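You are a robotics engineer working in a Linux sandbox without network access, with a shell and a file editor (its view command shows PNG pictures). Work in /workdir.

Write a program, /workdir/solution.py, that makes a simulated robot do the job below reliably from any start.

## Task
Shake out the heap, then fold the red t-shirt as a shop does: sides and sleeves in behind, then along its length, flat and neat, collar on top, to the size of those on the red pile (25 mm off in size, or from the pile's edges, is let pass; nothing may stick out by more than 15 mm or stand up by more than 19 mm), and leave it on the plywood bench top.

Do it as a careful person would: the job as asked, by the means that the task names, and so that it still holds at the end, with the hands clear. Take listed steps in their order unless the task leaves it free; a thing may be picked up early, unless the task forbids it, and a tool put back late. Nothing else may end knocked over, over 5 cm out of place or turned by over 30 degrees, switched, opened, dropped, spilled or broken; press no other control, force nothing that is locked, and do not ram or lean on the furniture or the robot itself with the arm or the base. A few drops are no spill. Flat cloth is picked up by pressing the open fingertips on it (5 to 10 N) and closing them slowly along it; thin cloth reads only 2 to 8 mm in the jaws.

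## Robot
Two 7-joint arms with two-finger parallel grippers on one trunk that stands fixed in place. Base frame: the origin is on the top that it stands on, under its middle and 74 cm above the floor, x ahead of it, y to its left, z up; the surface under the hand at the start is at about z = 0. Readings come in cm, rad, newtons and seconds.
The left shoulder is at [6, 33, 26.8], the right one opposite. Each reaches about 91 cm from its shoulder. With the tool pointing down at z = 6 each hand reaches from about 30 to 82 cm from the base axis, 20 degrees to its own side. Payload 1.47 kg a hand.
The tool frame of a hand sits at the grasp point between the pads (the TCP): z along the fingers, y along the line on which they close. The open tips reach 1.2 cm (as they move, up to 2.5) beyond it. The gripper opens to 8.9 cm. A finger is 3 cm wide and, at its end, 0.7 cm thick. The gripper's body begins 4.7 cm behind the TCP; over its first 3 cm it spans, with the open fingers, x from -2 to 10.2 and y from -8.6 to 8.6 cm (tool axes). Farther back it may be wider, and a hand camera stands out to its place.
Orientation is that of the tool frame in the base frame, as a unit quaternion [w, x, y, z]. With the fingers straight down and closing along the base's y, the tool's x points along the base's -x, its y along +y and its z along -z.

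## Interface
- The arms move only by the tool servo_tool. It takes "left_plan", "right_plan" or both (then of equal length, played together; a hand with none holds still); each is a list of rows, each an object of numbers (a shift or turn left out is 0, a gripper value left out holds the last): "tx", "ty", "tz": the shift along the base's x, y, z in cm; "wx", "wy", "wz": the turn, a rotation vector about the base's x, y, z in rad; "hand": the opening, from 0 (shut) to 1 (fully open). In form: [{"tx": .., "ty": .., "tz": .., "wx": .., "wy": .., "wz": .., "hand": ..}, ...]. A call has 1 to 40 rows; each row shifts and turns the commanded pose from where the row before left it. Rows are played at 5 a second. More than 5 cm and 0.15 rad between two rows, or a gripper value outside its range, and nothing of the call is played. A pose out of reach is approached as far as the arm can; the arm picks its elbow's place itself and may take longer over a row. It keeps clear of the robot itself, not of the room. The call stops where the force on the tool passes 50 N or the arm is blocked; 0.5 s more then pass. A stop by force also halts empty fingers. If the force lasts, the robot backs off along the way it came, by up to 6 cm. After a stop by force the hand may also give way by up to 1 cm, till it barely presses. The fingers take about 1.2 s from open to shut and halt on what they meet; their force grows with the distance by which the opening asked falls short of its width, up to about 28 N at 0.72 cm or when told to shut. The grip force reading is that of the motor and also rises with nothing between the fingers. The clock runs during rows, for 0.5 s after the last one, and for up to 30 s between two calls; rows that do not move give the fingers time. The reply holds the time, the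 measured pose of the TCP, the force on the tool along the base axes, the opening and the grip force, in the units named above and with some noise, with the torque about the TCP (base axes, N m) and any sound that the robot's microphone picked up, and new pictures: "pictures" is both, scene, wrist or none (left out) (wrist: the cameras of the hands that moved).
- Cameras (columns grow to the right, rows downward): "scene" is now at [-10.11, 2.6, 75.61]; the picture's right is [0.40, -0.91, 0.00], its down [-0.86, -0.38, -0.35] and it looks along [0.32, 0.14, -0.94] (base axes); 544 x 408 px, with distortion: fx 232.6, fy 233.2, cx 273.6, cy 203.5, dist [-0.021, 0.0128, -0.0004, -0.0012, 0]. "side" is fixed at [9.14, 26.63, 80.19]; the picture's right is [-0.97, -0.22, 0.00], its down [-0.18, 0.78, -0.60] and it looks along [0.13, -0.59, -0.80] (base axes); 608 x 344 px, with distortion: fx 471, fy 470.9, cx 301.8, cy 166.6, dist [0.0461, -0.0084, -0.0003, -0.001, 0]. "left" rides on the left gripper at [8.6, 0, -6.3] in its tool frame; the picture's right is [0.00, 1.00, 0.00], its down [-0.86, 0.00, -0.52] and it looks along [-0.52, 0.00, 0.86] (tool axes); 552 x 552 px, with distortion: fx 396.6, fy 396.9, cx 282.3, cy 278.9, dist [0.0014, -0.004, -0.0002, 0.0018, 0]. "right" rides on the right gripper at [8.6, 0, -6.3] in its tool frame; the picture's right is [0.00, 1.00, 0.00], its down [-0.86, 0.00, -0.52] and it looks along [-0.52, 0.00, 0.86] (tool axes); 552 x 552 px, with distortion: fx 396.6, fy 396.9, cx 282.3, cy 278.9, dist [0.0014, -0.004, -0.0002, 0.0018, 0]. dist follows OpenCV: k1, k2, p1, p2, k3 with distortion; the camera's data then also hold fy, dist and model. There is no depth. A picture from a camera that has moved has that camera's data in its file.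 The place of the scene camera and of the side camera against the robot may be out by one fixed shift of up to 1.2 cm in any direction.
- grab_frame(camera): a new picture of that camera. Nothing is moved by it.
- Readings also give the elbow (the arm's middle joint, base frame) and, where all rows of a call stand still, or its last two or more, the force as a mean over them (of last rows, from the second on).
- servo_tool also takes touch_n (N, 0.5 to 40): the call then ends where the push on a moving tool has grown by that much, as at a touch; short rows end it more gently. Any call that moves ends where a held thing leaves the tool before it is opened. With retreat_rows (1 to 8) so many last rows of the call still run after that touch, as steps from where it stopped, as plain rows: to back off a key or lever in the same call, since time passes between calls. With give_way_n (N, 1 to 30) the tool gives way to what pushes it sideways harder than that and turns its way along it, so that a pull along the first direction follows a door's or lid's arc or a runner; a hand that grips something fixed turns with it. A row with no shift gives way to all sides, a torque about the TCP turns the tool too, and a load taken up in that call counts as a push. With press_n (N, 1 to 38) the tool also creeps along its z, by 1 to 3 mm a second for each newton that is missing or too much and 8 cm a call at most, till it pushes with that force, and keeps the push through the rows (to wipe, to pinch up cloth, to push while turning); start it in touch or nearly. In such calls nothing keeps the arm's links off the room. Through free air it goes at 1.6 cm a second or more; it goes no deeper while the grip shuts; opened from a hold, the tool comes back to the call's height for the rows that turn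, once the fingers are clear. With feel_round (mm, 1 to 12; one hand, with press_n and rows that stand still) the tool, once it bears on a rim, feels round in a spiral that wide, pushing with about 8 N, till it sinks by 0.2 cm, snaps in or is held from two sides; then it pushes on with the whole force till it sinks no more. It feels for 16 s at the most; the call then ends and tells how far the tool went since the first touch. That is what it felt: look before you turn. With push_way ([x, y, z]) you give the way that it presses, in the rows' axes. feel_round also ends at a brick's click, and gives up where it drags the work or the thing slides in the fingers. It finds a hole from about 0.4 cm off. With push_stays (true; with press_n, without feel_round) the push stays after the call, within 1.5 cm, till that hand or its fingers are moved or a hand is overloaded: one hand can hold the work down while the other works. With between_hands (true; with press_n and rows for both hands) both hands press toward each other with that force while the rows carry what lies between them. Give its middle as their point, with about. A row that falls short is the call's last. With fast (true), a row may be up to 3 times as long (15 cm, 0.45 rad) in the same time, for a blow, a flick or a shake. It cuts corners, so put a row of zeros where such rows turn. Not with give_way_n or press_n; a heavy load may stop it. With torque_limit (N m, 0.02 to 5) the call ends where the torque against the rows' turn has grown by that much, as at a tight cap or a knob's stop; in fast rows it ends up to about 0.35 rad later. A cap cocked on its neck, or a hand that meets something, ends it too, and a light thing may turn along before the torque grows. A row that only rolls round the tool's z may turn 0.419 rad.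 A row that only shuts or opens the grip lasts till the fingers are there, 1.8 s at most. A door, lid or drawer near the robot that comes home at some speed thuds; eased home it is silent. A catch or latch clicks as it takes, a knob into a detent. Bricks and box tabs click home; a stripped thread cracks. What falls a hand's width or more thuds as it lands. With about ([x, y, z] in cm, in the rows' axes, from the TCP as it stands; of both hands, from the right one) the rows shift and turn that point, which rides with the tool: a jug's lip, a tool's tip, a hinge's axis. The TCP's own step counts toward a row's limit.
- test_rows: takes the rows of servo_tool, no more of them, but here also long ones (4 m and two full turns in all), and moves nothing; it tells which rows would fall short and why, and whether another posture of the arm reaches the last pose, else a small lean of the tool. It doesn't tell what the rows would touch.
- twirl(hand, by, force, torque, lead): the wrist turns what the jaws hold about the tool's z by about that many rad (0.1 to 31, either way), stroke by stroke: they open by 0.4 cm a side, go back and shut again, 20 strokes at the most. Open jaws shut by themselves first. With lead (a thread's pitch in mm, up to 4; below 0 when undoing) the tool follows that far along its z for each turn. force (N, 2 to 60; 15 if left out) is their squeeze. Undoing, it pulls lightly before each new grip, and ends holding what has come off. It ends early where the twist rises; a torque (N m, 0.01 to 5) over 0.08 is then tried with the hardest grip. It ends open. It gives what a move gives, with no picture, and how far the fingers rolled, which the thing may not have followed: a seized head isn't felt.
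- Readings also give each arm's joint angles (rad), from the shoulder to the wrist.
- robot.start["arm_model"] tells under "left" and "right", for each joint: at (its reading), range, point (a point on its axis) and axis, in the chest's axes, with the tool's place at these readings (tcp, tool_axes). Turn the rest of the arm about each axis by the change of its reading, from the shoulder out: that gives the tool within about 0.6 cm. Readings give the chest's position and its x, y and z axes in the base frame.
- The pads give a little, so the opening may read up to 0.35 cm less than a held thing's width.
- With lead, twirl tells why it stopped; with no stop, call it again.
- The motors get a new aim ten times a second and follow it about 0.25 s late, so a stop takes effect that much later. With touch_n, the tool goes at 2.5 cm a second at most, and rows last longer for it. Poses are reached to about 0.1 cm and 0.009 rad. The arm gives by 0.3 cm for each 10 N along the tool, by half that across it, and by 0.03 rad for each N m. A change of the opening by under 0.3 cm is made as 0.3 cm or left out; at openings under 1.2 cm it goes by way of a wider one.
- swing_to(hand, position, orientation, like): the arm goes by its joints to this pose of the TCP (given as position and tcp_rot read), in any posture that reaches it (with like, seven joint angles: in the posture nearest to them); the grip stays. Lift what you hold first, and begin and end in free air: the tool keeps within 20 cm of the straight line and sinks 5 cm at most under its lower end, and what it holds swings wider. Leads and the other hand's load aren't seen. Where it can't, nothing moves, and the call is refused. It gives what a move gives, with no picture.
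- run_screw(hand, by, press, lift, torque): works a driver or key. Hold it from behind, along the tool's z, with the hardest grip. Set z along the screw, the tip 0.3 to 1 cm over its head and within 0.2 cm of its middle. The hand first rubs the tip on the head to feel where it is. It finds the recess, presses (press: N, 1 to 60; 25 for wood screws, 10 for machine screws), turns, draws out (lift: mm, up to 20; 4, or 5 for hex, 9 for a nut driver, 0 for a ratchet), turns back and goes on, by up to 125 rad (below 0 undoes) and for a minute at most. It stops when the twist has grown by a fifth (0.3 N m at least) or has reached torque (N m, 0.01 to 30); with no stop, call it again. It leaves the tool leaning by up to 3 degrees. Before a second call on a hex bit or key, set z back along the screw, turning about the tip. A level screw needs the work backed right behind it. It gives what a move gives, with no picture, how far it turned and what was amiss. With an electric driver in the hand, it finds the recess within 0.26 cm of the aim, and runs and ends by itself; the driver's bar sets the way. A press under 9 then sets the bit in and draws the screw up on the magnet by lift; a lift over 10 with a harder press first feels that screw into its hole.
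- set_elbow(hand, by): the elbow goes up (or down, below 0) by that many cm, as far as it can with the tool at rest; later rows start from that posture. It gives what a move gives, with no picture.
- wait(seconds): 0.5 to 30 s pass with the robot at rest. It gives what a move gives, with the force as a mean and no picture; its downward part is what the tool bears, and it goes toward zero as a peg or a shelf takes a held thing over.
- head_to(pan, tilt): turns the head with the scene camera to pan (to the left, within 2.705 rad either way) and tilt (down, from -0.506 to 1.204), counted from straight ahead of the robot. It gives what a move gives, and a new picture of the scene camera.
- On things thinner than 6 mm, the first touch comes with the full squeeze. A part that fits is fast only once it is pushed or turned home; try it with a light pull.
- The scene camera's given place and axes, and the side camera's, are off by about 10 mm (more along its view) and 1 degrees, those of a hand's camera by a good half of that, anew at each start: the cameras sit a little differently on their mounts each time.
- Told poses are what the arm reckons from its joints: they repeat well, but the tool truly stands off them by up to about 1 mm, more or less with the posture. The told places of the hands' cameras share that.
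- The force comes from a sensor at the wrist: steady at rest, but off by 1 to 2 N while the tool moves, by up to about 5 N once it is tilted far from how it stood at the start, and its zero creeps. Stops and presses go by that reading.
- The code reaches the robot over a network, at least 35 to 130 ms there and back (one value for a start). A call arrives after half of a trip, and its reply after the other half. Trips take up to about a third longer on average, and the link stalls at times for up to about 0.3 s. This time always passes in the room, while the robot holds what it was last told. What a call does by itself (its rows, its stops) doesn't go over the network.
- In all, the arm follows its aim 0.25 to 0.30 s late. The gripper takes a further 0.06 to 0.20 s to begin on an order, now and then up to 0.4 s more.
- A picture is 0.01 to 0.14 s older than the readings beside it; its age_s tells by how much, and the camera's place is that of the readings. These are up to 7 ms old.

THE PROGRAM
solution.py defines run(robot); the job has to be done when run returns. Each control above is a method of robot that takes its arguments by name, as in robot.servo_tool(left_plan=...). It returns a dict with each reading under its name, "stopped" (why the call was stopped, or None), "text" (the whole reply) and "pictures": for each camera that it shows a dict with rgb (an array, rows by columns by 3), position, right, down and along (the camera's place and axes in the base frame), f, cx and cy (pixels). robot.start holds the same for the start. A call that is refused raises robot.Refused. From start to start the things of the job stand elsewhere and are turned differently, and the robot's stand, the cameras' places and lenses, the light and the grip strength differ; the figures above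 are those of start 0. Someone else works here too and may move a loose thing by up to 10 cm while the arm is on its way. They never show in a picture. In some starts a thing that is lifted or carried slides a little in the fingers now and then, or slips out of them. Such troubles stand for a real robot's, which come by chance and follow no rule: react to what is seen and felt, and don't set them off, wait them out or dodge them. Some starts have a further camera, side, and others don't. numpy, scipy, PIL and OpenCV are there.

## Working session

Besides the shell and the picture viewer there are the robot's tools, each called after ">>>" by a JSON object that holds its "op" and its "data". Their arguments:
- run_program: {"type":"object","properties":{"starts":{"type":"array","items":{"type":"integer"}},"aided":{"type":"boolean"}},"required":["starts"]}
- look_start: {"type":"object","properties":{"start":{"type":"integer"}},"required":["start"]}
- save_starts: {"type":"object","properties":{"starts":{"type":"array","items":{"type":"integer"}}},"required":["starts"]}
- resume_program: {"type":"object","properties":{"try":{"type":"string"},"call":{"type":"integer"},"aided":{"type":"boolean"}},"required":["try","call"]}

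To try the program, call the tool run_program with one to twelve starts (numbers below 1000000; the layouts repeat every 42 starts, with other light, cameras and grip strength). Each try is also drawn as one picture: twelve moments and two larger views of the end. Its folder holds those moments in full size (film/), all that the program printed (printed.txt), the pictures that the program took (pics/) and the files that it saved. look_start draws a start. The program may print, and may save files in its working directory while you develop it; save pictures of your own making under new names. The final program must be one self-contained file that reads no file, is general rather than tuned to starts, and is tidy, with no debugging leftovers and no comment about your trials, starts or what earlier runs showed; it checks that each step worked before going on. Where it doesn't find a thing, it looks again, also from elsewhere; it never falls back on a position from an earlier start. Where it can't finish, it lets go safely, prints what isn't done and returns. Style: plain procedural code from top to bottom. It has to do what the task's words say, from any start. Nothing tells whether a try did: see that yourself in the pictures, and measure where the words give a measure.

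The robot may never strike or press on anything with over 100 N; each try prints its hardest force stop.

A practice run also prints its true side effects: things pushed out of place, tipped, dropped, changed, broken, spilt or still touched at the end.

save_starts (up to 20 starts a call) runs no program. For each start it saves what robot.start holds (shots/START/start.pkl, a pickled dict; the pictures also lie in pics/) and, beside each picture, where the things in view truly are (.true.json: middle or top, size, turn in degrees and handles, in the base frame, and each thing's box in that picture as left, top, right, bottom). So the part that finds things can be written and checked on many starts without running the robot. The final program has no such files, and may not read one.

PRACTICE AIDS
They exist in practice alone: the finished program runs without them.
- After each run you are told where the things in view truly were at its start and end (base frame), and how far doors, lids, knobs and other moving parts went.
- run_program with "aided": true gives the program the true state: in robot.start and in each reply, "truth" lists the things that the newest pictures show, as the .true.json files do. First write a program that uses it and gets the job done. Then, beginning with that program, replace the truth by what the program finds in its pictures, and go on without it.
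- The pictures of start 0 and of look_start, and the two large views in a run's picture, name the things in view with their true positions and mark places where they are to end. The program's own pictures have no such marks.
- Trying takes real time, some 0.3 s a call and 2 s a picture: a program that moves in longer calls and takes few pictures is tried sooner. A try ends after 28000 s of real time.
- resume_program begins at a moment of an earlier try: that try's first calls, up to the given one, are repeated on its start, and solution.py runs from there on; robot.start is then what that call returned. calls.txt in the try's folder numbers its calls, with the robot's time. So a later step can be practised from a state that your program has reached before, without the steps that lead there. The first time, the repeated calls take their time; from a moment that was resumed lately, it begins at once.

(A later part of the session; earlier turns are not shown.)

```bash
cd /workdir; ls; ls dev dev/p* | head -120; wc -l dev/p/*.py dev/x_full.py 2>/dev/null; cat dev/mk.sh dev/mm.sh
```

```text
dev
pics
runs
shots
solution.py
start0
dev/patch_full.py
dev/patch_survey.py

dev:
base.py
col.py
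corners.py
cuts.py
devhead.py
e1.py
e2.py
e3.py
f1.py
f2.py
f3.py
f4.py
fit.py
fitnull.py
gaps.py
hang.py
k1.py
kin.py
lg.py
lib0.py
lib1.py
looks.py
mk.sh
mm.sh
mock.py
mock0.py
mont.py
old2_4_cloth.py
old_4_cloth.py
p
p_015
patch_full.py
patch_survey.py
replay.py
scenes0.png
scenes16.png
scenes32.png
sol_012.py
summ.py
t.png
t1.py
t_a.png
tops.py
x_full.py
x_pinch.py
x_survey.py

dev/p:
0_head.py
1_arms.py
2_eyes.py
3_survey.py
4_shirt.py
5_cloth.py

dev/p_015:
0_head.py
1_arms.py
2_eyes.py
3_survey.py
4_shirt.py
5_cloth.py
patch_full.py
x_full.py
   50 dev/p/0_head.py
  272 dev/p/1_arms.py
  123 dev/p/2_eyes.py
  196 dev/p/3_survey.py
  170 dev/p/4_shirt.py
  327 dev/p/5_cloth.py
   68 dev/x_full.py
 1206 total
#!/bin/bash
# dev/mk.sh tail.py  -> solution.py with the dev logging
cd /workdir; cat dev/p/0_head.py dev/devhead.py dev/p/[1-8]_*.py "$@" > solution.py
#!/bin/bash
cd /workdir; for s in "$@"; do echo "== $s"; timeout 200 python3 dev/mock.py $s /workdir/dev/patch_full.py 2>&1 | tail -3; grep -E '!!|WARN|MISHAP' /tmp/mock/log.txt | sed "s/'//g" | cut -c1-170| head -${N:-14}; grep '^#' /tmp/mock/log.txt | tail -1; done
```

```bash
cd /workdir; cat dev/p/0_head.py dev/devhead.py dev/p/1_arms.py
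```

```text
"""Shake out the red t-shirt and fold it to the size of the shirts on the red pile.

Lengths are in cm, places in the base frame.
"""
from itertools import product

import cv2
import numpy as np
from scipy.spatial.transform import Rotation

HANDS = ("left", "right")
SIDE = {"left": 1, "right": -1}
OTHER = {"left": "right", "right": "left"}
UP = np.array([0.0, 0.0, 1.0])
FULL_OPENING = 8.88
LENGTH = 68.7    # of the t-shirt
NEAREST = 19.0   # how close to the trunk the hands can hold it up

NOW = {}    # the robot's latest readings
ROOM = {}   # what is known of the bench and the things on it


class Mishap(Exception):
    """A step did not work; the text says how."""


def unit(v):
    return v / (np.linalg.norm(v, axis=-1, keepdims=True) + 1e-9)


def dot(a, b):
    return (a * b).sum(-1)


def over(v):
    return np.maximum(v, 0.0)


def angle(a, b):
    return np.degrees(np.arccos(np.clip(dot(unit(np.asarray(a, float)), unit(np.asarray(b, float))), -1, 1)))


def between(value, limits, margin):
    """The value nearest to the given one that keeps a margin from both limits, or else their middle."""
    return float(np.clip(value, min(limits[0] + margin, np.mean(limits)), max(limits[1] - margin, np.mean(limits))))


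def at_height(p, z):
    return np.array([p[0], p[1], z], float)

import time as _time, sys as _sys, pickle as _pickle
np.set_printoptions(suppress=True, precision=1, linewidth=200)
DEV = {'n': 0, 'last': {}, 'truth': {}}
def log(*a):
    with open('log.txt', 'a') as f:
        print(*a, file=f)
def truth(name='red t-shirt'):
    for k, v in DEV['truth'].items():
        if k.startswith(name): return v
def _note(r, tag, args=None):
    t = _time.time()
    log(f"#{DEV['n']} [{t-DEV.setdefault('t0',t):5.0f} cpu {_time.process_time():.1f}] {r.get('clock')} {tag} {r.get('stopped') or ''} {'WARN ' + str(DEV['warn']) if DEV.get('warn') else ''} {'SOUND '+str([l for l in r['text'].splitlines() if 'sound' in l or 'heard' in l]) if ('sound' in r['text'] or 'heard' in r['text']) else ''}")
    with open('calls.pkl', 'ab') as f:
        _pickle.dump(dict({k: v for k, v in r.items() if k != 'pictures'}, n=DEV['n'], tag=tag, args=args, pictures={c: {k: v for k, v in p.items() if k != 'rgb'} for c, p in (r.get('pictures') or {}).items()},
                          ROOM=dict(ROOM) if r.get('pictures') else None), f)
    if args and 'carry' in tag and 'left_plan' in args and 'right_plan' in args: log('      yawed', [round(np.degrees(sum(w['wz'] for w in args[h + '_plan']))) for h in HANDS], 'fingers', [np.round(Rotation.from_quat(np.roll(r[h+'_tcp_rot'], -1)).as_matrix()[:2, 2], 1).tolist() for h in HANDS], 'jaws', [round(np.degrees(np.arctan(np.divide(*Rotation.from_quat(np.roll(r[h+'_tcp_rot'], -1)).as_matrix()[1::-1, 1] + 1e-6)))) for h in HANDS])
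    DEV['n'] += 1; DEV['warn'] = {}
    for h in HANDS:
        if h + '_position' not in r: continue
        v = np.r_[r[h + '_joint angles'], r[h + '_grip_width']]
        if h not in DEV['last'] or np.abs(v - DEV['last'][h]).max() > 0.01:
            log(f"    {h[0]} {r[h+'_position']} F {r.get(h+'_mean force', r[h+'_wrist_force'])} w {r[h+'_grip_width']}/{r[h+'_grasp_force']} q {[round(v,1) for v in r[h+'_joint angles']]} el {[round(v) for v in r[h+'_elbow']]} off {np.linalg.norm(posture(h, np.array(r[h+'_position']), Rotation.from_quat(np.roll(r[h+'_tcp_rot'], -1)).as_matrix())[0][2] - r[h+'_elbow']):.0f} tilt {angle(Rotation.from_quat(np.roll(r[h+'_tcp_rot'], -1)).as_matrix()[:,2], -UP):.0f}")
        DEV['last'][h] = v
    if r.get('pictures'):
        for th in r.get('truth', []):
            DEV['truth'][th['name']] = th
            if th['name'] == 'red t-shirt': log('    T', th['own_corners'], 'neck', th['neck'], 'open', th['lies_open'], 'top', th['top_z'], 'box', th.get('corners') if th['lies_open'] < 0.62 and th['top_z'] < 9 else '', {k: v for k, v in th.items() if k not in ('name', 'own_corners', 'neck', 'lies_open', 'top_z', 'box', 'corners', 'centre')} or '')
            if th['name'].startswith('washing') and th['centre'] != DEV.get('basket'):
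                DEV['basket'] = th['centre']; log('    B', th['centre'], th['yaw'], 'tilt', th['tilt'])
class Logged:
    def __init__(s, robot):
        s._r = robot; s.start = robot.start; s.Refused = robot.Refused
        _note(robot.start, 'start')
    def __getattr__(s, name):
        f = getattr(s._r, name)
        def call(**k):
            fr = _sys._getframe(1); names = []
            while fr and fr.f_code.co_name != 'run' and len(names) < 4:
                names.append(fr.f_code.co_name); fr = fr.f_back
            n = len(k.get('left_plan') or k.get('right_plan') or [])
            try: r = f(**k)
            except s.Refused as e:
                log('REFUSED', name, names, e); raise
            _note(r, f"{name if name != 'servo_tool' else str(n)+'rows'} {'<'.join(x for x in names if x != 'move')}", k)
            return r
        return call
def log_plan(hand, depth, short, balls, clash, way):
    v = {'walls': (depth.max(), 0.5), 'short': (short.max(), 2.5), 'clash': (clash, 2)}
    for name, (low, high) in ROOM['boxes'].items():
        d = over(BALL_RADII - np.linalg.norm(over(low - balls) + over(balls - high), axis=-1))[..., 3:].max(0)
        v[f'{name}/{d.argmax()+3}'] = d.max(), 1.0
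    W = DEV.setdefault('warn', {})
    for k, (x, lim) in v.items():
        if x > lim: W[hand[0] + ' ' + k] = max(round(float(x), 1), W.get(hand[0] + ' ' + k, 0))
    if way[1]: W[hand[0] + ' long'] = 1
def log_grip(hand):
    if not truth(): return
    d = np.linalg.norm(np.array(truth()['own_corners']) - tips(hand), axis=1)
    log('  grip', hand, ['H0', 'H1', 'S1', 'S0'][d.argmin()], round(d.min(), 1))
def true_front_up():
    if not truth(): return None
    c = np.array(truth()['own_corners'])
    return np.cross(c[1] - c[0], np.array(truth()['neck']) - c[:2].mean(0))[2] > 0

# ---------------------------------------------------------------- choosing poses

def tool_axes(yaw, tilt, roll):
    """The fingers lean by tilt toward the heading yaw; at roll 0 the camera is on that side."""
    angles = np.stack(np.broadcast_arrays(yaw, 180.0 - tilt, roll + 180.0), -1).reshape(-1, 3)
    return Rotation.from_euler("ZYZ", angles, degrees=True).as_matrix()


AXES = np.concatenate([tool_axes(np.arange(0, 360, 10), 0, 0),
                       tool_axes(*np.meshgrid(np.arange(0, 360, 15), np.r_[20, 13:105:13], np.arange(0, 360, 30)))])
CAMERA_SIDE, JAW_LINE, FINGERS = AXES[:, :, 0], AXES[:, :, 1], AXES[:, :, 2]
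HAND_BALLS = np.array([[0, 0, -24.6], [0, 0, -18], [0, 0, -12], [-6, 0, -11], [10, 0, -8], [0, 4, -6], [0, -4, -6], [0, 0, -0.5]])
BALL_RADII = np.array([7.0, 7.5, 9.5, 7.5, 6.5, 6.0, 5.5, 5.0, 5.0, 3.0, 3.5, 3.0, 3.0, 1.5])


def shoulder_of(hand):
    return np.array([6.0, 33.0 * SIDE[hand], 26.8])


def arm_balls(hand, elbow, wrist, p, R):
    """The middles of balls that cover an arm, from the shoulder to the fingers."""
    upper = [shoulder_of(hand) + t * (elbow - shoulder_of(hand)) for t in (0.3, 0.65, 1)]
    lower = [elbow + t * (wrist - elbow) for t in (0.35, 0.7, 1)]
    return np.concatenate([np.stack(upper + lower, -2), p[..., None, :] + HAND_BALLS @ np.swapaxes(R, -1, -2)], -2)


def into_walls(balls):
    radii = BALL_RADII[:, None]
    return (over(ROOM["low"] + radii - balls) + over(balls + radii - ROOM["high"])).max((-1, -2))


def into_things(balls):
    return sum(over(BALL_RADII - np.linalg.norm(over(low - balls) + over(balls - high), axis=-1))[..., 3:].max(-1)
               for low, high in ROOM["boxes"].values())


def into_each_other(balls, others):
    squares = dot(balls, balls)[..., None] - 2 * balls @ np.swapaxes(others, -1, -2) + dot(others, others)[..., None, :]
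    gaps = np.sqrt(over(squares)) - BALL_RADII[:, None] - BALL_RADII
    return over(2.0 - gaps.min((-1, -2)))


def posture(hand, p, R):
    """For tool poses, with the elbow up: the arm's balls, the span from shoulder to wrist and the joint angles."""
    upper_arm, forearm = 29.77, 35.12
    along = R[..., 2]
    reach = p - 24.65 * along - shoulder_of(hand)
    fore, offset = unit(p - shoulder_of(hand)) - 0.5 * UP, 0.0
    for _ in range(8):
        offset = unit(offset + 2.0 * unit(fore - dot(fore, along)[..., None] * along))
        wrist = reach - 7.6 * offset
        span = np.linalg.norm(wrist, axis=-1)
        out = unit(wrist * [1, 1, 0])
        s = np.clip(span, 8.0, upper_arm + forearm - 0.04)
        rise = np.arcsin(wrist[..., 2] / span) + np.arccos((upper_arm ** 2 + s * s - forearm ** 2) / (2 * upper_arm * s))
        pitch = rise - np.arccos((s * s - upper_arm ** 2 - forearm ** 2) / (2 * upper_arm * forearm)) - 0.2225
        fore = np.cos(pitch)[..., None] * out + np.sin(pitch)[..., None] * UP
    elbow = upper_arm * (np.cos(rise)[..., None] * out + np.sin(rise)[..., None] * UP)
    hinge, across = np.cross(along, offset), np.cross(out, UP)
    sense = -SIDE[hand]
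    joints = np.stack([sense * np.arctan2(out[..., 1], out[..., 0]), 1.3935 - rise, 0 * rise, rise - pitch + 0.1775,
                       sense * np.arctan2(dot(np.cross(across, hinge), fore), dot(across, hinge)),
                       np.arccos(np.clip(dot(fore, along), -1, 1)),
                       sense * np.arctan2(dot(np.cross(offset, R[..., 0]), along), dot(offset, R[..., 0]))], -1)
    return arm_balls(hand, shoulder_of(hand) + elbow, shoulder_of(hand) + wrist, p, R), span, joints


def strain(hand, p, R):
    """How far tool poses go beyond the arm's easy range or into the room and its things; with their balls and joint angles."""
    balls, span, joints = posture(hand, p, R)
    cost = into_walls(balls) + into_things(balls) + 0.1 * over(span - 57.0) + 2 * over(span - 62.5) + over(21.0 - span)
    cost += 0.3 * over(-3.0 - balls[..., 2, 0]) + 0.2 * over(24.0 - np.linalg.norm((balls[..., 5, :] - shoulder_of(hand))[..., :2], axis=-1))
    cost += 10 * (over(abs(joints[..., [0, 4, 6]]) - [2.2, 2.0, 2.5]).sum(-1) + over(abs(joints[..., 5] - 1.45) - 0.9))
    return cost, balls, joints


def options_at(hand, point, dislike, offset, count):
    """The best poses that bring the tool's point offset to point. dislike rates each of AXES, in degrees."""
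    allowed = dislike < dislike.min() + 90
    R = AXES[allowed]
    p = np.asarray(point, float) - R @ np.asarray(offset, float)
    cost, balls, joints = strain(hand, p, R)
    cost = dislike[allowed] + 25 * cost + 3 * abs(joints[:, 6])
    best = np.argsort(cost)[:count]
    return {"p": p[best], "R": R[best], "cost": cost[best], "balls": balls[best], "joints": joints[best]}


def easiest_way(hand, stations, others, effort):
    """Which of the options to take at each station, for little strain and little joint travel, clear of the other arm."""
    before, total, links = posture(hand, *pose(hand))[2][None], np.zeros(1), []
    before[0, 6] = NOW[hand + "_joint angles"][6]
    for station, other in zip(stations, others):
        joints = station["joints"]
        costs = total + effort * (dot(joints, joints)[:, None] - 2 * joints @ before.T + dot(before, before))
        links.append(costs.argmin(1))
        before, total = joints, costs.min(1) + station["cost"] + (0 if other is None else 25 * into_each_other(station["balls"], other))
    picks = [total.argmin()]
    for link in links[:0:-1]:
        picks.insert(0, link[picks[0]])
    return picks


def choose_poses(ways, dislikes, offset=(0, 0, 0), effort=3.0):
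    """Legs that lead a point of each tool through the points of its way. dislikes holds, by hand, a rating for each point."""
    stations = {hand: [options_at(hand, *at, offset, 300) for at in zip(ways[hand], dislikes[hand])] for hand in ways}
    count = len(next(iter(ways.values())))
    balls = {hand: [None if hand in ways else posture(hand, *pose(hand))[0]] * count for hand in HANDS}
    legs = [{} for _ in range(count)]
    for hand in (list(ways) * 2)[:2 * len(ways) - 1]:
        for k, pick in enumerate(easiest_way(hand, stations[hand], balls[OTHER[hand]], effort)):
            legs[k][hand], balls[hand][k] = (stations[hand][k]["p"][pick], stations[hand][k]["R"][pick]), stations[hand][k]["balls"][pick]
    return legs


def choose_pose(hand, point, dislike, offset=(0, 0, 0)):
    station = options_at(hand, point, dislike, offset, 100)
    pick = easiest_way(hand, [station], [None], 3.0)[0]
    return station["p"][pick], station["R"][pick]


def off_line(directions, line):
    return 90 - abs(90 - angle(directions, line))


def easy_pose(hand, point):
    """A pose with the fingers as far down as is easy and the camera on the side away from the shoulder."""
    out = unit((np.asarray(point) - shoulder_of(hand)) * [1, 1, 0])
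    return choose_pose(hand, point, 0.5 * angle(FINGERS, -UP) + off_line(JAW_LINE, np.cross(out, UP)))


def rest_pose(hand):
    return easy_pose(hand, (43.0, 31.0 * SIDE[hand], 34.0))


# ---------------------------------------------------------------- moving

DETOURS = np.array([[0, 0, 0], [6, 0, 0], [13, 0, 0], [-7, 0, 0], [0, 0, 10], [4, 10, 0], [4, -10, 0]], float)


def pose(hand):
    w, x, y, z = NOW[hand + "_tcp_rot"]
    return np.array(NOW[hand + "_position"], float), Rotation.from_quat([x, y, z, w]).as_matrix()


def shifted(hand, by):
    p, R = pose(hand)
    return p + by, R


def holds(hand):
    return 0.1 < NOW[hand + "_grip_width"] < 2.5 and NOW[hand + "_grasp_force"] > 2


def turn_about(axis, angles):
    K = np.cross(np.eye(3), axis)
    return np.eye(3) + np.sin(angles)[..., None, None] * K + (1 - np.cos(angles))[..., None, None] * (K @ K)


def chain(hand, joints):
    """For rows of joint angles: the tool's pose, and a point on each joint's axis and that axis."""
    model = ROOM["arms"][hand]
    R, t = np.eye(3), np.zeros((len(joints), 3)) + NOW["chest position"]
    points, axes = [], []
    for point, axis, change in zip(np.array(model["point"]), unit(np.array(model["axis"])), (joints - model["at"]).T):
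        points.append(t + R @ point)
        R = R @ turn_about(axis, change)
        axes.append(R @ axis)
        t = points[-1] - R @ point
    return t + R @ np.array(model["tcp"]), R @ np.transpose(model["tool_axes"]), np.stack(points, 1), np.stack(axes, 1)


def rehearse(hand, joints, p, R):
    """Follow paths as the arm's servo does. Gives, along each, the joint angles, the balls and the shortfall."""
    joints = np.tile(joints, (len(p), 1))
    low, high = np.transpose(ROOM["arms"][hand]["range"])
    trace = []
    for k in range(p.shape[1]):
        for _ in range(2):
            tcp, axes_now, points, axes = chain(hand, joints)
            error = np.c_[p[:, k] - tcp, 15 * np.cross(axes_now, R[:, k], axis=1).sum(-1)]
            J = np.concatenate([np.cross(axes, tcp[:, None] - points), 30 * axes], -1)
            step = J @ np.linalg.solve(J.swapaxes(1, 2) @ J + np.eye(6), error[..., None])
            joints = np.clip(joints + np.clip(step[..., 0], -0.4, 0.4), low + 0.1, high - 0.03)
        trace.append((joints, arm_balls(hand, points[:, 3], points[:, 5], p[:, k], R[:, k]), np.linalg.norm(error, axis=1)))
    return [np.stack(item, 1) for item in zip(*trace)]


def route(start, goal, detour, long_way, n):
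    """n + 1 poses from start to goal, bent aside by detour, the tool rolling the short or the long way round."""
    t = np.linspace(0, 1, n + 1)
    p = start[0] + np.outer(t, goal[0] - start[0]) + np.outer(4 * t * (1 - t), detour)
    fingers = start[1][:, 2], goal[1][:, 2]
    leaning = turn_about(unit(np.cross(*fingers)), t * np.radians(angle(*fingers))) @ start[1]
    rest = leaning[-1].T @ goal[1]
    roll = np.arctan2(rest[1, 0], rest[0, 0])
    return p, leaning @ turn_about(UP, t * (roll - long_way * np.copysign(2 * np.pi, roll)))


def row_count(way, step):
    p, R = way
    turn = np.sqrt(((R[1:] - R[:-1]) ** 2).sum((1, 2)) / 2).max() * (len(p) - 1)
    return int(np.ceil(max(np.linalg.norm(np.diff(p, axis=0), axis=1).max() * (len(p) - 1) / step, turn / 0.33, 0.01) - 1e-6))


def plan_leg(at, joints, leg):
    """The rows of one leg for both hands. at and joints, the state before it, are brought up to date."""
    goal = {hand: leg.get(hand, at[hand]) for hand in HANDS}
    ways, traces, costs = {}, {}, {}
    for hand in HANDS:
        free = hand in leg and "step" not in leg
        rolls = (0, 1) if dot(at[hand][1][:, 0], goal[hand][1][:, 0]) < 0.5 else (0,)
        ways[hand] = [(detour, long_way) for detour in DETOURS[:None if free else 1] for long_way in rolls]
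    n = 1 + max(row_count(route(at[hand], goal[hand], *ways[hand][-1], 12), 7.0) for hand in HANDS)
    for hand in HANDS:
        p, R = map(np.array, zip(*[route(at[hand], goal[hand], *way, n) for way in ways[hand]]))
        traces[hand] = _, balls, short = rehearse(hand, joints[hand], p[:, 1:], R[:, 1:])
        trouble = 3 * into_walls(balls) + into_things(balls) + over(short - 1.0) + 0.3 * over(-6.0 - balls[..., 2, 0])
        costs[hand] = trouble.sum(1) + [0.06 * np.linalg.norm(detour) + long_way for detour, long_way in ways[hand]]
    clash = into_each_other(traces["left"][1][:, None], traces["right"][1][None]).sum(-1)
    total = costs["left"][:, None] + costs["right"] + clash
    best = dict(zip(HANDS, np.unravel_index(total.argmin(), total.shape)))
    n = max([leg.get("rows", 1)] + [row_count(route(at[hand], goal[hand], *ways[hand][best[hand]], 12), leg.get("step", 9.0)) for hand in HANDS])
    rows = {}
    for hand in HANDS:
        depth = into_walls(traces[hand][1][best[hand]])
        log_plan(hand, depth, traces[hand][2][best[hand]], traces[hand][1][best[hand]], clash[best['left'], best['right']], ways[hand][best[hand]])  # DEV
        if depth.max() > max(3.0, depth[0] + 0.5):
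            raise Mishap(f"the {hand} arm has no room")
        p, R = route(at[hand], goal[hand], *ways[hand][best[hand]], n)
        steps = np.c_[np.diff(p, axis=0), Rotation.from_matrix(R[1:] @ R[:-1].swapaxes(1, 2)).as_rotvec()]
        rows[hand] = [dict(zip(("tx", "ty", "tz", "wx", "wy", "wz"), step)) for step in steps.tolist()]
        if hand in leg.get("open", {}):
            rows[hand][0]["hand"] = float(leg["open"][hand] / FULL_OPENING)
        at[hand], joints[hand] = goal[hand], traces[hand][0][best[hand], -1]
    return rows


def swing(robot, hand, p, R):
    """Swing an arm to a pose, into the posture with the elbow up and the wrist unwound."""
    x, y, z, w = Rotation.from_matrix(R).as_quat().tolist()
    NOW.update(robot.swing_to(hand=hand, position=p.tolist(), orientation=[w, x, y, z], like=posture(hand, p, R)[2].tolist()))


def move(robot, *legs, pictures="none", **options):
    """Play legs one after the other and return the new pictures.

    A leg holds a pose under each moving hand's name. It may hold "open" (the opening, by hand), "rows" (their least
    number) and "step" (cm a row; such a leg is kept straight).
    """
    for hand in HANDS:
        if abs(NOW[hand + "_joint angles"][2]) > 1.5 and pose(hand)[0][2] > 20 and not holds(hand):
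            swing(robot, hand, *pose(hand))
        sag = posture(hand, *pose(hand))[0][2] - NOW[hand + "_elbow"]
        if np.linalg.norm(sag) > 11.0 and sag[2] > 1.5:
            NOW.update(robot.set_elbow(hand=hand, by=float(sag[2])))
    at = {hand: pose(hand) for hand in HANDS}
    joints = {hand: np.array(NOW[hand + "_joint angles"]) for hand in HANDS}
    plans = {hand: [] for hand in HANDS if any(hand in leg or hand in leg.get("open", {}) for leg in legs)}
    for leg in legs:
        rows = plan_leg(at, joints, leg)
        for hand in plans:
            plans[hand] += rows[hand]
    count = max(map(len, plans.values()))
    for first in range(0, count, 40):
        part = {hand + "_plan": rows[first:first + 40] for hand, rows in plans.items()}
        fast = any(np.linalg.norm([row["tx"], row["ty"], row["tz"]]) > 4.99
                   or np.linalg.norm([row["wx"], row["wy"], row["wz"]]) > 0.149 for rows in part.values() for row in rows)
        NOW.update(robot.servo_tool(**part, **options, fast=fast, pictures=pictures if first + 40 >= count else "none"))
        if NOW["stopped"] and not ("touch_n" in options and "as much as was asked" in NOW["stopped"]):
            raise Mishap("a move " + NOW["stopped"].split(";")[0])
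    return {name: dict(picture, name=name, readings=dict(NOW, pictures=None)) for name, picture in NOW["pictures"].items()}
```

```bash
cd /workdir; cat dev/p/2_eyes.py dev/p/3_survey.py
```

```text
# ---------------------------------------------------------------- seeing

LENS = np.array([8.6, 0.0, -6.3])             # a hand camera's place in its tool frame
GAZE = AXES @ np.array([-0.33, 0.0, 0.94])    # the middle of what it sees ahead of the fingers


def view_pose(hand, eye, target):
    return choose_pose(hand, eye, 2 * angle(GAZE, np.subtract(target, eye)), LENS)


def camera_axes(picture):
    return np.array([picture["right"], picture["down"], picture["along"]], float)


def camera_matrix(picture):
    return np.array([[picture["f"], 0, picture["cx"]], [0, picture.get("fy", picture["f"]), picture["cy"]], [0, 0, 1.0]])


def project(picture, points):
    seen = (np.asarray(points, float) - picture["position"]) @ camera_axes(picture).T
    x, y = (np.clip(seen[..., k] / np.maximum(seen[..., 2], 1e-3), -2, 2) for k in (0, 1))
    k1, k2, p1, p2, k3 = picture.get("dist", np.zeros(5))
    r2 = x * x + y * y
    gain = 1 + r2 * (k1 + r2 * (k2 + r2 * k3))
    bent = np.stack([x * gain + 2 * p1 * x * y + p2 * (r2 + 2 * x * x), y * gain + p1 * (r2 + 2 * y * y) + 2 * p2 * x * y], -1)
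    K = camera_matrix(picture)
    return bent * [K[0, 0], K[1, 1]] + K[:2, 2]


def rays(picture, pixels):
    flat = cv2.undistortPoints(np.asarray(pixels, float).reshape(-1, 1, 2), camera_matrix(picture),
                               np.asarray(picture.get("dist", np.zeros(5)), float)).reshape(-1, 2)
    return unit(np.c_[flat, np.ones(len(flat))] @ camera_axes(picture))


def behind_robot(picture):
    """The pixels of a picture that the robot covers."""
    if "covered" in picture:
        return picture["covered"]
    covered = np.zeros(picture["rgb"].shape[:2], np.uint8)
    readings = picture["readings"]
    balls = [((4.0 - 0.15 * z, 0.0, z), 4.5) for z in range(0, 60, 4)]
    for hand in HANDS:
        p, R, points, _ = chain(hand, np.array([readings[hand + "_joint angles"]]))
        arm = list(zip(arm_balls(hand, points[:, 3], points[:, 5], p, R)[0], np.minimum(BALL_RADII, 7.0) + 0.5))
        balls += [(at_height(shoulder_of(hand), z), 7.0) for z in range(2, 28, 5)] + (arm[:5] if hand == picture["name"] else arm)
    for middle, radius in balls:
        seen = camera_axes(picture) @ (np.asarray(middle) - picture["position"])
        if seen[2] > max(radius, 0.55 * np.linalg.norm(seen)):
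            size = picture["f"] * radius / seen[2] * np.sqrt(np.linalg.norm(seen) / seen[2])
            cv2.circle(covered, project(picture, middle).astype(int).tolist(), int(size), 1, -1)
    if picture["name"] in HANDS:
        half = readings[picture["name"] + "_grip_width"] / 22
        side = np.array([[half + 0.10, 0.10], [half + 0.20, 0.45], [half + 0.38, 0.75]])
        outline = np.r_[side, side[::-1] * [-1, 1]] * picture["f"] + [picture["cx"], picture["cy"]]
        cv2.fillPoly(covered, [outline.astype(np.int32)], 1)
    picture["covered"] = covered > 0
    return picture["covered"]


def log_colours(picture):
    if "colours" not in picture:
        picture["colours"] = np.log(cv2.GaussianBlur(picture["rgb"].astype(np.float32), (0, 0), 0.8) + 4)
    return picture["colours"]


def cleaned(mask, size=3):
    return cv2.morphologyEx(mask.astype(np.uint8), cv2.MORPH_OPEN, cv2.getStructuringElement(cv2.MORPH_ELLIPSE, (size, size)))


def red(picture):
    return cv2.morphologyEx(cleaned(log_colours(picture) @ [1, -1.55, 0.55] > 0.4), cv2.MORPH_CLOSE, np.ones((3, 3), np.uint8))


def warmth(picture):
    return cv2.blur(log_colours(picture) @ [1, -1.25, 0.25], (3, 3))


def grey(picture):
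    return cleaned(warmth(picture) < ROOM["wood"][picture["name"]] - 0.075, 5)


def brightness(picture):
    return log_colours(picture) @ [0.6, 0.3, 0.1]


def grid(xs, ys, z):
    return np.stack(np.broadcast_arrays(np.asarray(xs, float)[:, None], np.asarray(ys, float), z), -1)


def sample(picture, values, points):
    """A picture's values at a grid of points in the room; NaN where a point is not in view."""
    uv = project(picture, points).astype(np.float32)
    values = np.where(behind_robot(picture), np.nan, values).astype(np.float32)
    return cv2.remap(values, uv[..., 0], uv[..., 1], cv2.INTER_LINEAR, borderValue=np.nan)


def merged(pictures, quality, points):
    """The mean of a quality, such as red, over the pictures that show each point."""
    layers = np.array([sample(picture, quality(picture), points) for picture in pictures])
    count = np.isfinite(layers).sum(0)
    return np.where(count > 0, np.nansum(layers, 0) / np.maximum(count, 1), np.nan)


def blobs(mask, least):
    """The connected parts of a mask that have at least so many cells, the largest first."""
    count, labels, stats, _ = cv2.connectedComponentsWithStats(mask.astype(np.uint8), connectivity=4)
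    return [labels == k for k in 1 + np.argsort(-stats[1:, 4]) if stats[k, 4] >= least]


def rectangle(points):
    """The smallest rectangle round level points: its middle, long axis, length, width and corners."""
    box = cv2.boxPoints(cv2.minAreaRect(np.asarray(points)[:, :2].astype(np.float32))).astype(float)
    long, short = sorted((box[1] - box[0], box[2] - box[1]), key=np.linalg.norm, reverse=True)
    return {"middle": at_height(box.mean(0), 0), "axis": at_height(unit(long), 0), "length": np.linalg.norm(long),
            "width": np.linalg.norm(short), "corners": box}


def set_box(name, points, top, margin=0.0):
    """Note something that the arms have to keep clear of."""
    ROOM["boxes"][name] = at_height(points.min(0) - margin, -10.0), at_height(points.max(0) + margin, top)


# ---------------------------------------------------------------- the bench and the things on it

def look_round(robot, height):
    """Pictures of the whole bench from the hands' cameras."""
    pictures = []
    for eye, target in (((50, 24), (34, 8)), ((48, 32), (24, 55)), ((50, 33), (52, 72)), ((52, 26), (68, 16))):
        leg = {hand: view_pose(hand, (eye[0], eye[1] * SIDE[hand], height), (target[0], target[1] * SIDE[hand], 0)) for hand in HANDS}
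        pictures += move(robot, dict(leg, open=dict.fromkeys(HANDS, 0.0), rows=6), pictures="wrist").values()
    return pictures


def open_ahead(pictures, far):
    """Whether two pictures agree on a floor beyond the bench's far edge; if not, a wall is taken to stand there."""
    floor = grid(np.arange(far + 25, far + 90), np.arange(-40, 40), -74.0)
    layers = [sample(picture, brightness(picture), floor) for picture in pictures]
    layers = [cv2.GaussianBlur(layer, (7, 7), 1.5) for layer in layers]
    layers = [layer - cv2.blur(layer, (11, 1)) for layer in layers]
    both = np.isfinite(layers[0] + layers[1])
    log('  floor', both.sum(), np.corrcoef(layers[0][both], layers[1][both])[0, 1].round(2), layers[0][both].std().round(4))  # DEV
    return both.sum() > 500 and np.corrcoef(layers[0][both], layers[1][both])[0, 1] > 0.5


def find_things(pictures):
    """Note the bench's edges, and return roughly where the heap, the pile and the basket (or None) are."""
    ROOM["wood"] = {picture["name"]: np.percentile(warmth(picture)[:320][red(picture)[:320] == 0], 65) for picture in pictures[:2]}
    points = grid(np.arange(-10, 90, 0.5), np.arange(-110, 110, 0.5), 0.0)
    x, y = points[..., 0], points[..., 1]
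    greys, reds = merged(pictures, grey, points), merged(pictures, red, points)
    top = blobs(cleaned((greys < 0.3) | (np.isnan(greys) & (x < 25) & (abs(y) < 48)), 7), 4000)
    if not top:
        raise Mishap("the bench was not seen")
    far = np.percentile(np.where(top[0], x, 0).max(0)[abs(y[0]) < 40], 60)
    spans = [np.percentile(y[top[0] & (abs(x - strip) < 4)], [0.5, 99.5]) for strip in (4.0, far - 6)]
    ends = np.array([max(spans[0][0], spans[1][0]), min(spans[0][1], spans[1][1])])
    ROOM.update(far=far, ends=ends, open_ahead=open_ahead(pictures[-2:], far))
    ROOM["low"][1], ROOM["high"][1] = ends
    ROOM["low"][0], ROOM["high"][0] = (-20.0, far + 40) if ROOM["open_ahead"] else (-32.0, far - 0.5)
    on_bench = (x < far - 1.5) & (y > ends[0] + 1) & (y < ends[1] - 1)
    cloths = [points[blob] for blob in blobs(cleaned((reds > 0.5) & on_bench, 7), 800)[:2]]
    if len(cloths) < 2:
        raise Mishap("the heap and the pile were not both seen")
    heap, pile = sorted(cloths, key=len)
    baskets = blobs(cleaned((greys > 0.6) & on_bench & (x > 10), 21), 800)
    DEV['maps'] = greys, reds  # DEV
    return heap, pile, points[baskets[0]] if baskets else None


def top_of(pictures, quality, near, heights):
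    """The rectangle of a thing's top, at the one of the heights where the pictures agree best on its outline."""
    xs, ys = near[0] + np.arange(-30, 30, 0.3), near[1] + np.arange(-26, 26, 0.3)
    masks = []
    for picture in pictures:
        rows, columns = np.indices(picture["rgb"].shape[:2])[:, ::4, ::4]
        ray = rays(picture, np.stack([columns, rows], -1))
        foot = picture["position"] - ray * picture["position"][2] / np.minimum(ray[:, 2:], -0.01)
        inside = (foot[:, 0] < ROOM["far"] - 1) & (abs(foot[:, 1] - ROOM["ends"].mean()) < np.ptp(ROOM["ends"]) / 2 - 1)
        inside = cv2.resize(inside.reshape(rows.shape).astype(np.uint8), picture["rgb"].shape[1::-1], interpolation=cv2.INTER_NEAREST)
        masks.append(np.where(inside | (quality is red), quality(picture), np.nan))
    layers = [np.array([sample(picture, mask, grid(xs, ys, z)) for picture, mask in zip(pictures, masks)]) for z in heights]
    best = int(np.argmin([np.nanmean(abs(layer[0] - layer[-1])) for layer in layers]))
    parts = blobs(cleaned((layers[best] > 0.5).any(0) & ~(layers[best] < 0.5).any(0), 11), 3000)
    if not parts:
        raise Mishap("a thing on the bench was not seen from close by")
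    points = grid(xs, ys, heights[best])
    part = min(parts, key=lambda part: np.linalg.norm(points[part].mean(0)[:2] - near[:2]))
    return dict(rectangle(points[part]), top=heights[best])


def look_closely(robot, near, level=0.0, height=55.0):
    """Two pictures of a place on the bench from above."""
    hand = "left" if near[1] > 0 else "right"
    outward = unit((near - shoulder_of(hand)) * [1, 1, 0])
    eye = at_height(near + outward * max(6.0, 44.0 - np.linalg.norm((near - shoulder_of(hand))[:2])), height)
    p, R = view_pose(hand, eye, at_height(near, level + 5.0))
    aside = 6.0 * np.cross(UP, outward)
    first = move(robot, {hand: (p + aside, R), OTHER[hand]: rest_pose(OTHER[hand]), "open": {hand: 0.0}}, pictures="wrist")
    return [first[hand], move(robot, {hand: (p - aside, R), "rows": 4}, pictures="wrist")[hand]]


def survey(robot):
    """Find the bench, the heap, the pile and the basket, and measure the last two."""
    heap, pile, basket = find_things(look_round(robot, 56.0 + 4 * ROOM["rounds"]))
    log('  bench', ROOM['far'], ROOM['ends'], ROOM['open_ahead'], 'heap', heap.mean(0), len(heap), 'pile', pile.mean(0), len(pile), 'basket', None if basket is None else basket.mean(0))  # DEV
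    pile_side = int(pile[:, 1].mean() > heap[:, 1].mean())
    beyond = ROOM["ends"][1 - pile_side] + np.array([4.0, 60.0]) * (1 - 2 * pile_side)
    set_box("beyond", np.c_[[-20.0, 90.0], beyond], 6.0)
    set_box("further", np.c_[[-20.0, 90.0], beyond + 10 * (1 - 2 * pile_side)], 45.0)
    ROOM["high" if pile_side == 0 else "low"][1] = beyond[1]
    set_box("shirt", heap, 15.0, 1.0)
    ROOM["heap"] = flat(heap.mean(0))
    ROOM["pile"] = top_of(look_closely(robot, pile.mean(0)), red, pile.mean(0), np.arange(1.0, 10.0, 0.4))
    set_box("pile", ROOM["pile"]["corners"], ROOM["pile"]["top"] + 3.0, 1.0)
    ROOM["basket"] = None if basket is None else top_of(look_closely(robot, basket.mean(0)), grey, basket.mean(0), np.arange(4.0, 14.0, 0.4))
    log('  pile', {k: np.round(v, 1).tolist() for k, v in ROOM['pile'].items() if k != 'corners'}, '\n  basket', {k: np.round(v, 2).tolist() for k, v in ROOM['basket'].items() if k != 'corners'}, '\n ', [(t['centre'], t['yaw']) for t in (truth('folded'), truth('washing')) if t])  # DEV


def plan_work():
    """Choose where the shirt is spread, and where it ends, clear of the basket's place."""
    basket, (low, high) = ROOM["basket"], ROOM["boxes"]["pile"]
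    pile_side = np.sign(low[1] + high[1] - ROOM["ends"].sum())
    free = np.array([ROOM["ends"][0] + 2, low[1] - 3] if pile_side > 0 else [high[1] + 3, ROOM["ends"][1] - 2])
    last = free.copy()
    if basket:
        last[int(pile_side < 0)] = pile_side * ((pile_side * basket["corners"][:, 1]).max() + 3)
    size = ROOM["pile"]["length"] + 1.0, ROOM["pile"]["width"] + 0.2
    ROOM.update(free=free, size=size, middle=between(0.0, free, LENGTH / 2 + 1), last=between(0.0, last, size[1] / 2 + 2),
                lay_end=ROOM["far"] - 3.5 if ROOM["open_ahead"] else min(ROOM["far"] - 6.5, 63.0))
    log('  work', {k: np.round(ROOM[k], 1).tolist() for k in ('free', 'size', 'middle', 'lay_end', 'last')}, last)  # DEV


# ---------------------------------------------------------------- making room

def find_basket(robot, near):
    """Where the basket stands now, close to near, the middle of its foot."""
    basket, pictures = ROOM["basket"], look_closely(robot, near, near[2])
    size = np.round(np.array([basket["width"], basket["length"]]) / 0.3).astype(int)
    finds = []
    for height, turn in product([0.0] if near[2] < 2 else near[2] - np.array([0.0, 1.3, 2.6]), np.radians(np.arange(-24, 25, 3))):
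        R = turn_about(UP, turn) @ np.array([basket["axis"], np.cross(UP, basket["axis"]), UP]).T
        points = at_height(near, height) + grid(np.arange(-30, 30, 0.3), np.arange(-27, 27, 0.3), basket["top"]) @ R.T
        layer = np.nan_to_num(merged(pictures, grey, points) - 0.6)
        sums = [cv2.boxFilter(layer, -1, (size + more).tolist(), normalize=False, borderType=cv2.BORDER_CONSTANT) for more in (-10, 0, 10)]
        score = (2 * sums[1] - sums[0] - sums[2]) / (10 * size.sum())
        finds.append((score.max(), points.reshape(-1, 3)[score.argmax()] - basket["top"] * UP, R[:, 0]))
    score, foot, axis = max(finds, key=lambda find: find[0])
    log('  basket at', round(score, 2), foot, np.degrees(np.arctan2(axis[1], axis[0])).round(), (truth('washing') or {}).get('centre'))  # DEV
    if score < 0.35:
        raise Mishap("the basket was not seen")
    return foot, axis


def basket_way(foot, goal):
    """Where the basket's foot goes on a way round the front of the bench, a little above what lies beneath."""
    half = np.ptp(ROOM["basket"]["corners"], axis=0) / 2
    front = max(ROOM["far"] - half[0] - 4.0, foot[0], goal[0])
    corners = np.array([foot[:2], [front, foot[1]], [front, goal[1]], goal[:2]])
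    along = np.r_[0, np.cumsum(np.linalg.norm(np.diff(corners, axis=0), axis=1))]
    steps = np.linspace(0, along[-1], int(along[-1] / 6.0) + 2)
    way = np.c_[np.interp(steps, along, corners[:, 0]), np.interp(steps, along, corners[:, 1]), np.full(len(steps), 2.5)]
    for name in ("pile", "shirt"):
        low, high = ROOM["boxes"][name]
        above = ((way[:, :2] + half > low[:2]) & (way[:, :2] - half < high[:2])).all(1)
        for step in steps[above]:
            way[:, 2] = np.maximum(way[:, 2], high[2] + 2.0 - 0.7 * over(abs(steps - step) - 7.0))
    return way


def carry_basket(robot, foot, axis, goal):
    """Take the basket by its rim and set the middle of its foot on goal. Gives where the foot came to rest."""
    basket = ROOM["basket"]
    way = np.r_[[foot], basket_way(foot, goal), [goal + 2.5 * UP]]
    choices = []
    for hand, side, turn in np.ndindex(2, 2, 2):
        hand, rim, jaws = HANDS[hand], (1 - 2 * side) * np.cross(UP, axis), (1 - 2 * turn) * np.cross(UP, axis)
        R = np.array([np.cross(UP, jaws), jaws, -UP]).T
        places = way + rim * (basket["width"] / 2 - 0.6) + (basket["top"] - 1.8) * UP
        cost, _, joints = strain(hand, places, np.broadcast_to(R, (len(way), 3, 3)))
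        choices.append((cost.max() + 0.2 * abs(joints[:, 6]).max(), hand, places, R))
    cost, hand, places, R = min(choices, key=lambda choice: choice[0])
    log('  basket choices', [round(float(c[0]), 1) for c in choices], 'heights', way[:, 2])  # DEV
    aside = easy_pose(OTHER[hand], (40.0, -38.0 * SIDE[hand], 62.0))
    move(robot, {hand: (places[0] + 18 * UP, R), OTHER[hand]: aside, "open": {hand: 5.0}})
    move(robot, {hand: (places[0] + 6 * UP, R), "step": 4.0})
    move(robot, {hand: (places[0], R), "step": 0.5}, touch_n=8.0)
    if NOW["stopped"] or not (move(robot, {"open": {hand: 0.0}}) or holds(hand)):
        raise Mishap("the basket's rim was missed")
    move(robot, *[{hand: (p, R), "step": 8.0} for p in places[1:-1]], {hand: (places[-1], R), "step": 3.0})
    move(robot, {hand: shifted(hand, -5.0 * UP), "step": 0.5}, touch_n=7.0)
    foot = foot + pose(hand)[0] - places[0]
    log('  set down at', foot)  # DEV
    move(robot, {"open": {hand: 5.0}, "rows": 3}, {hand: shifted(hand, 16 * UP), "step": 6.0})
    return foot


def move_basket(robot, near, goal):
    """Bring the basket from about near to goal. Gives where it was taken up, and where it stands."""
    origin = None
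    for _ in range(5):
        try:
            near, axis = find_basket(robot, near)
            if np.linalg.norm((near - goal)[:2]) < 3.0:
                return near if origin is None else origin, near
            if origin is None or np.linalg.norm((near - origin)[:2]) < 12.0:
                origin = near
            near = carry_basket(robot, near, axis, goal)
        except Mishap as mishap:
            print("Trying again:", mishap)
            log('MISHAP', mishap)  # DEV
            hand = min(HANDS, key=lambda hand: tips(hand)[2])
            if holds(hand):
                move(robot, {hand: shifted(hand, -12.0 * UP), "step": 0.5}, touch_n=7.0)
            if tips(hand)[2] < 25 and np.linalg.norm((tips(hand) - near)[:2]) > 22:
                near = at_height(tips(hand), 0.0)
            move(robot, *release())
    raise Mishap("the basket could not be moved")
```

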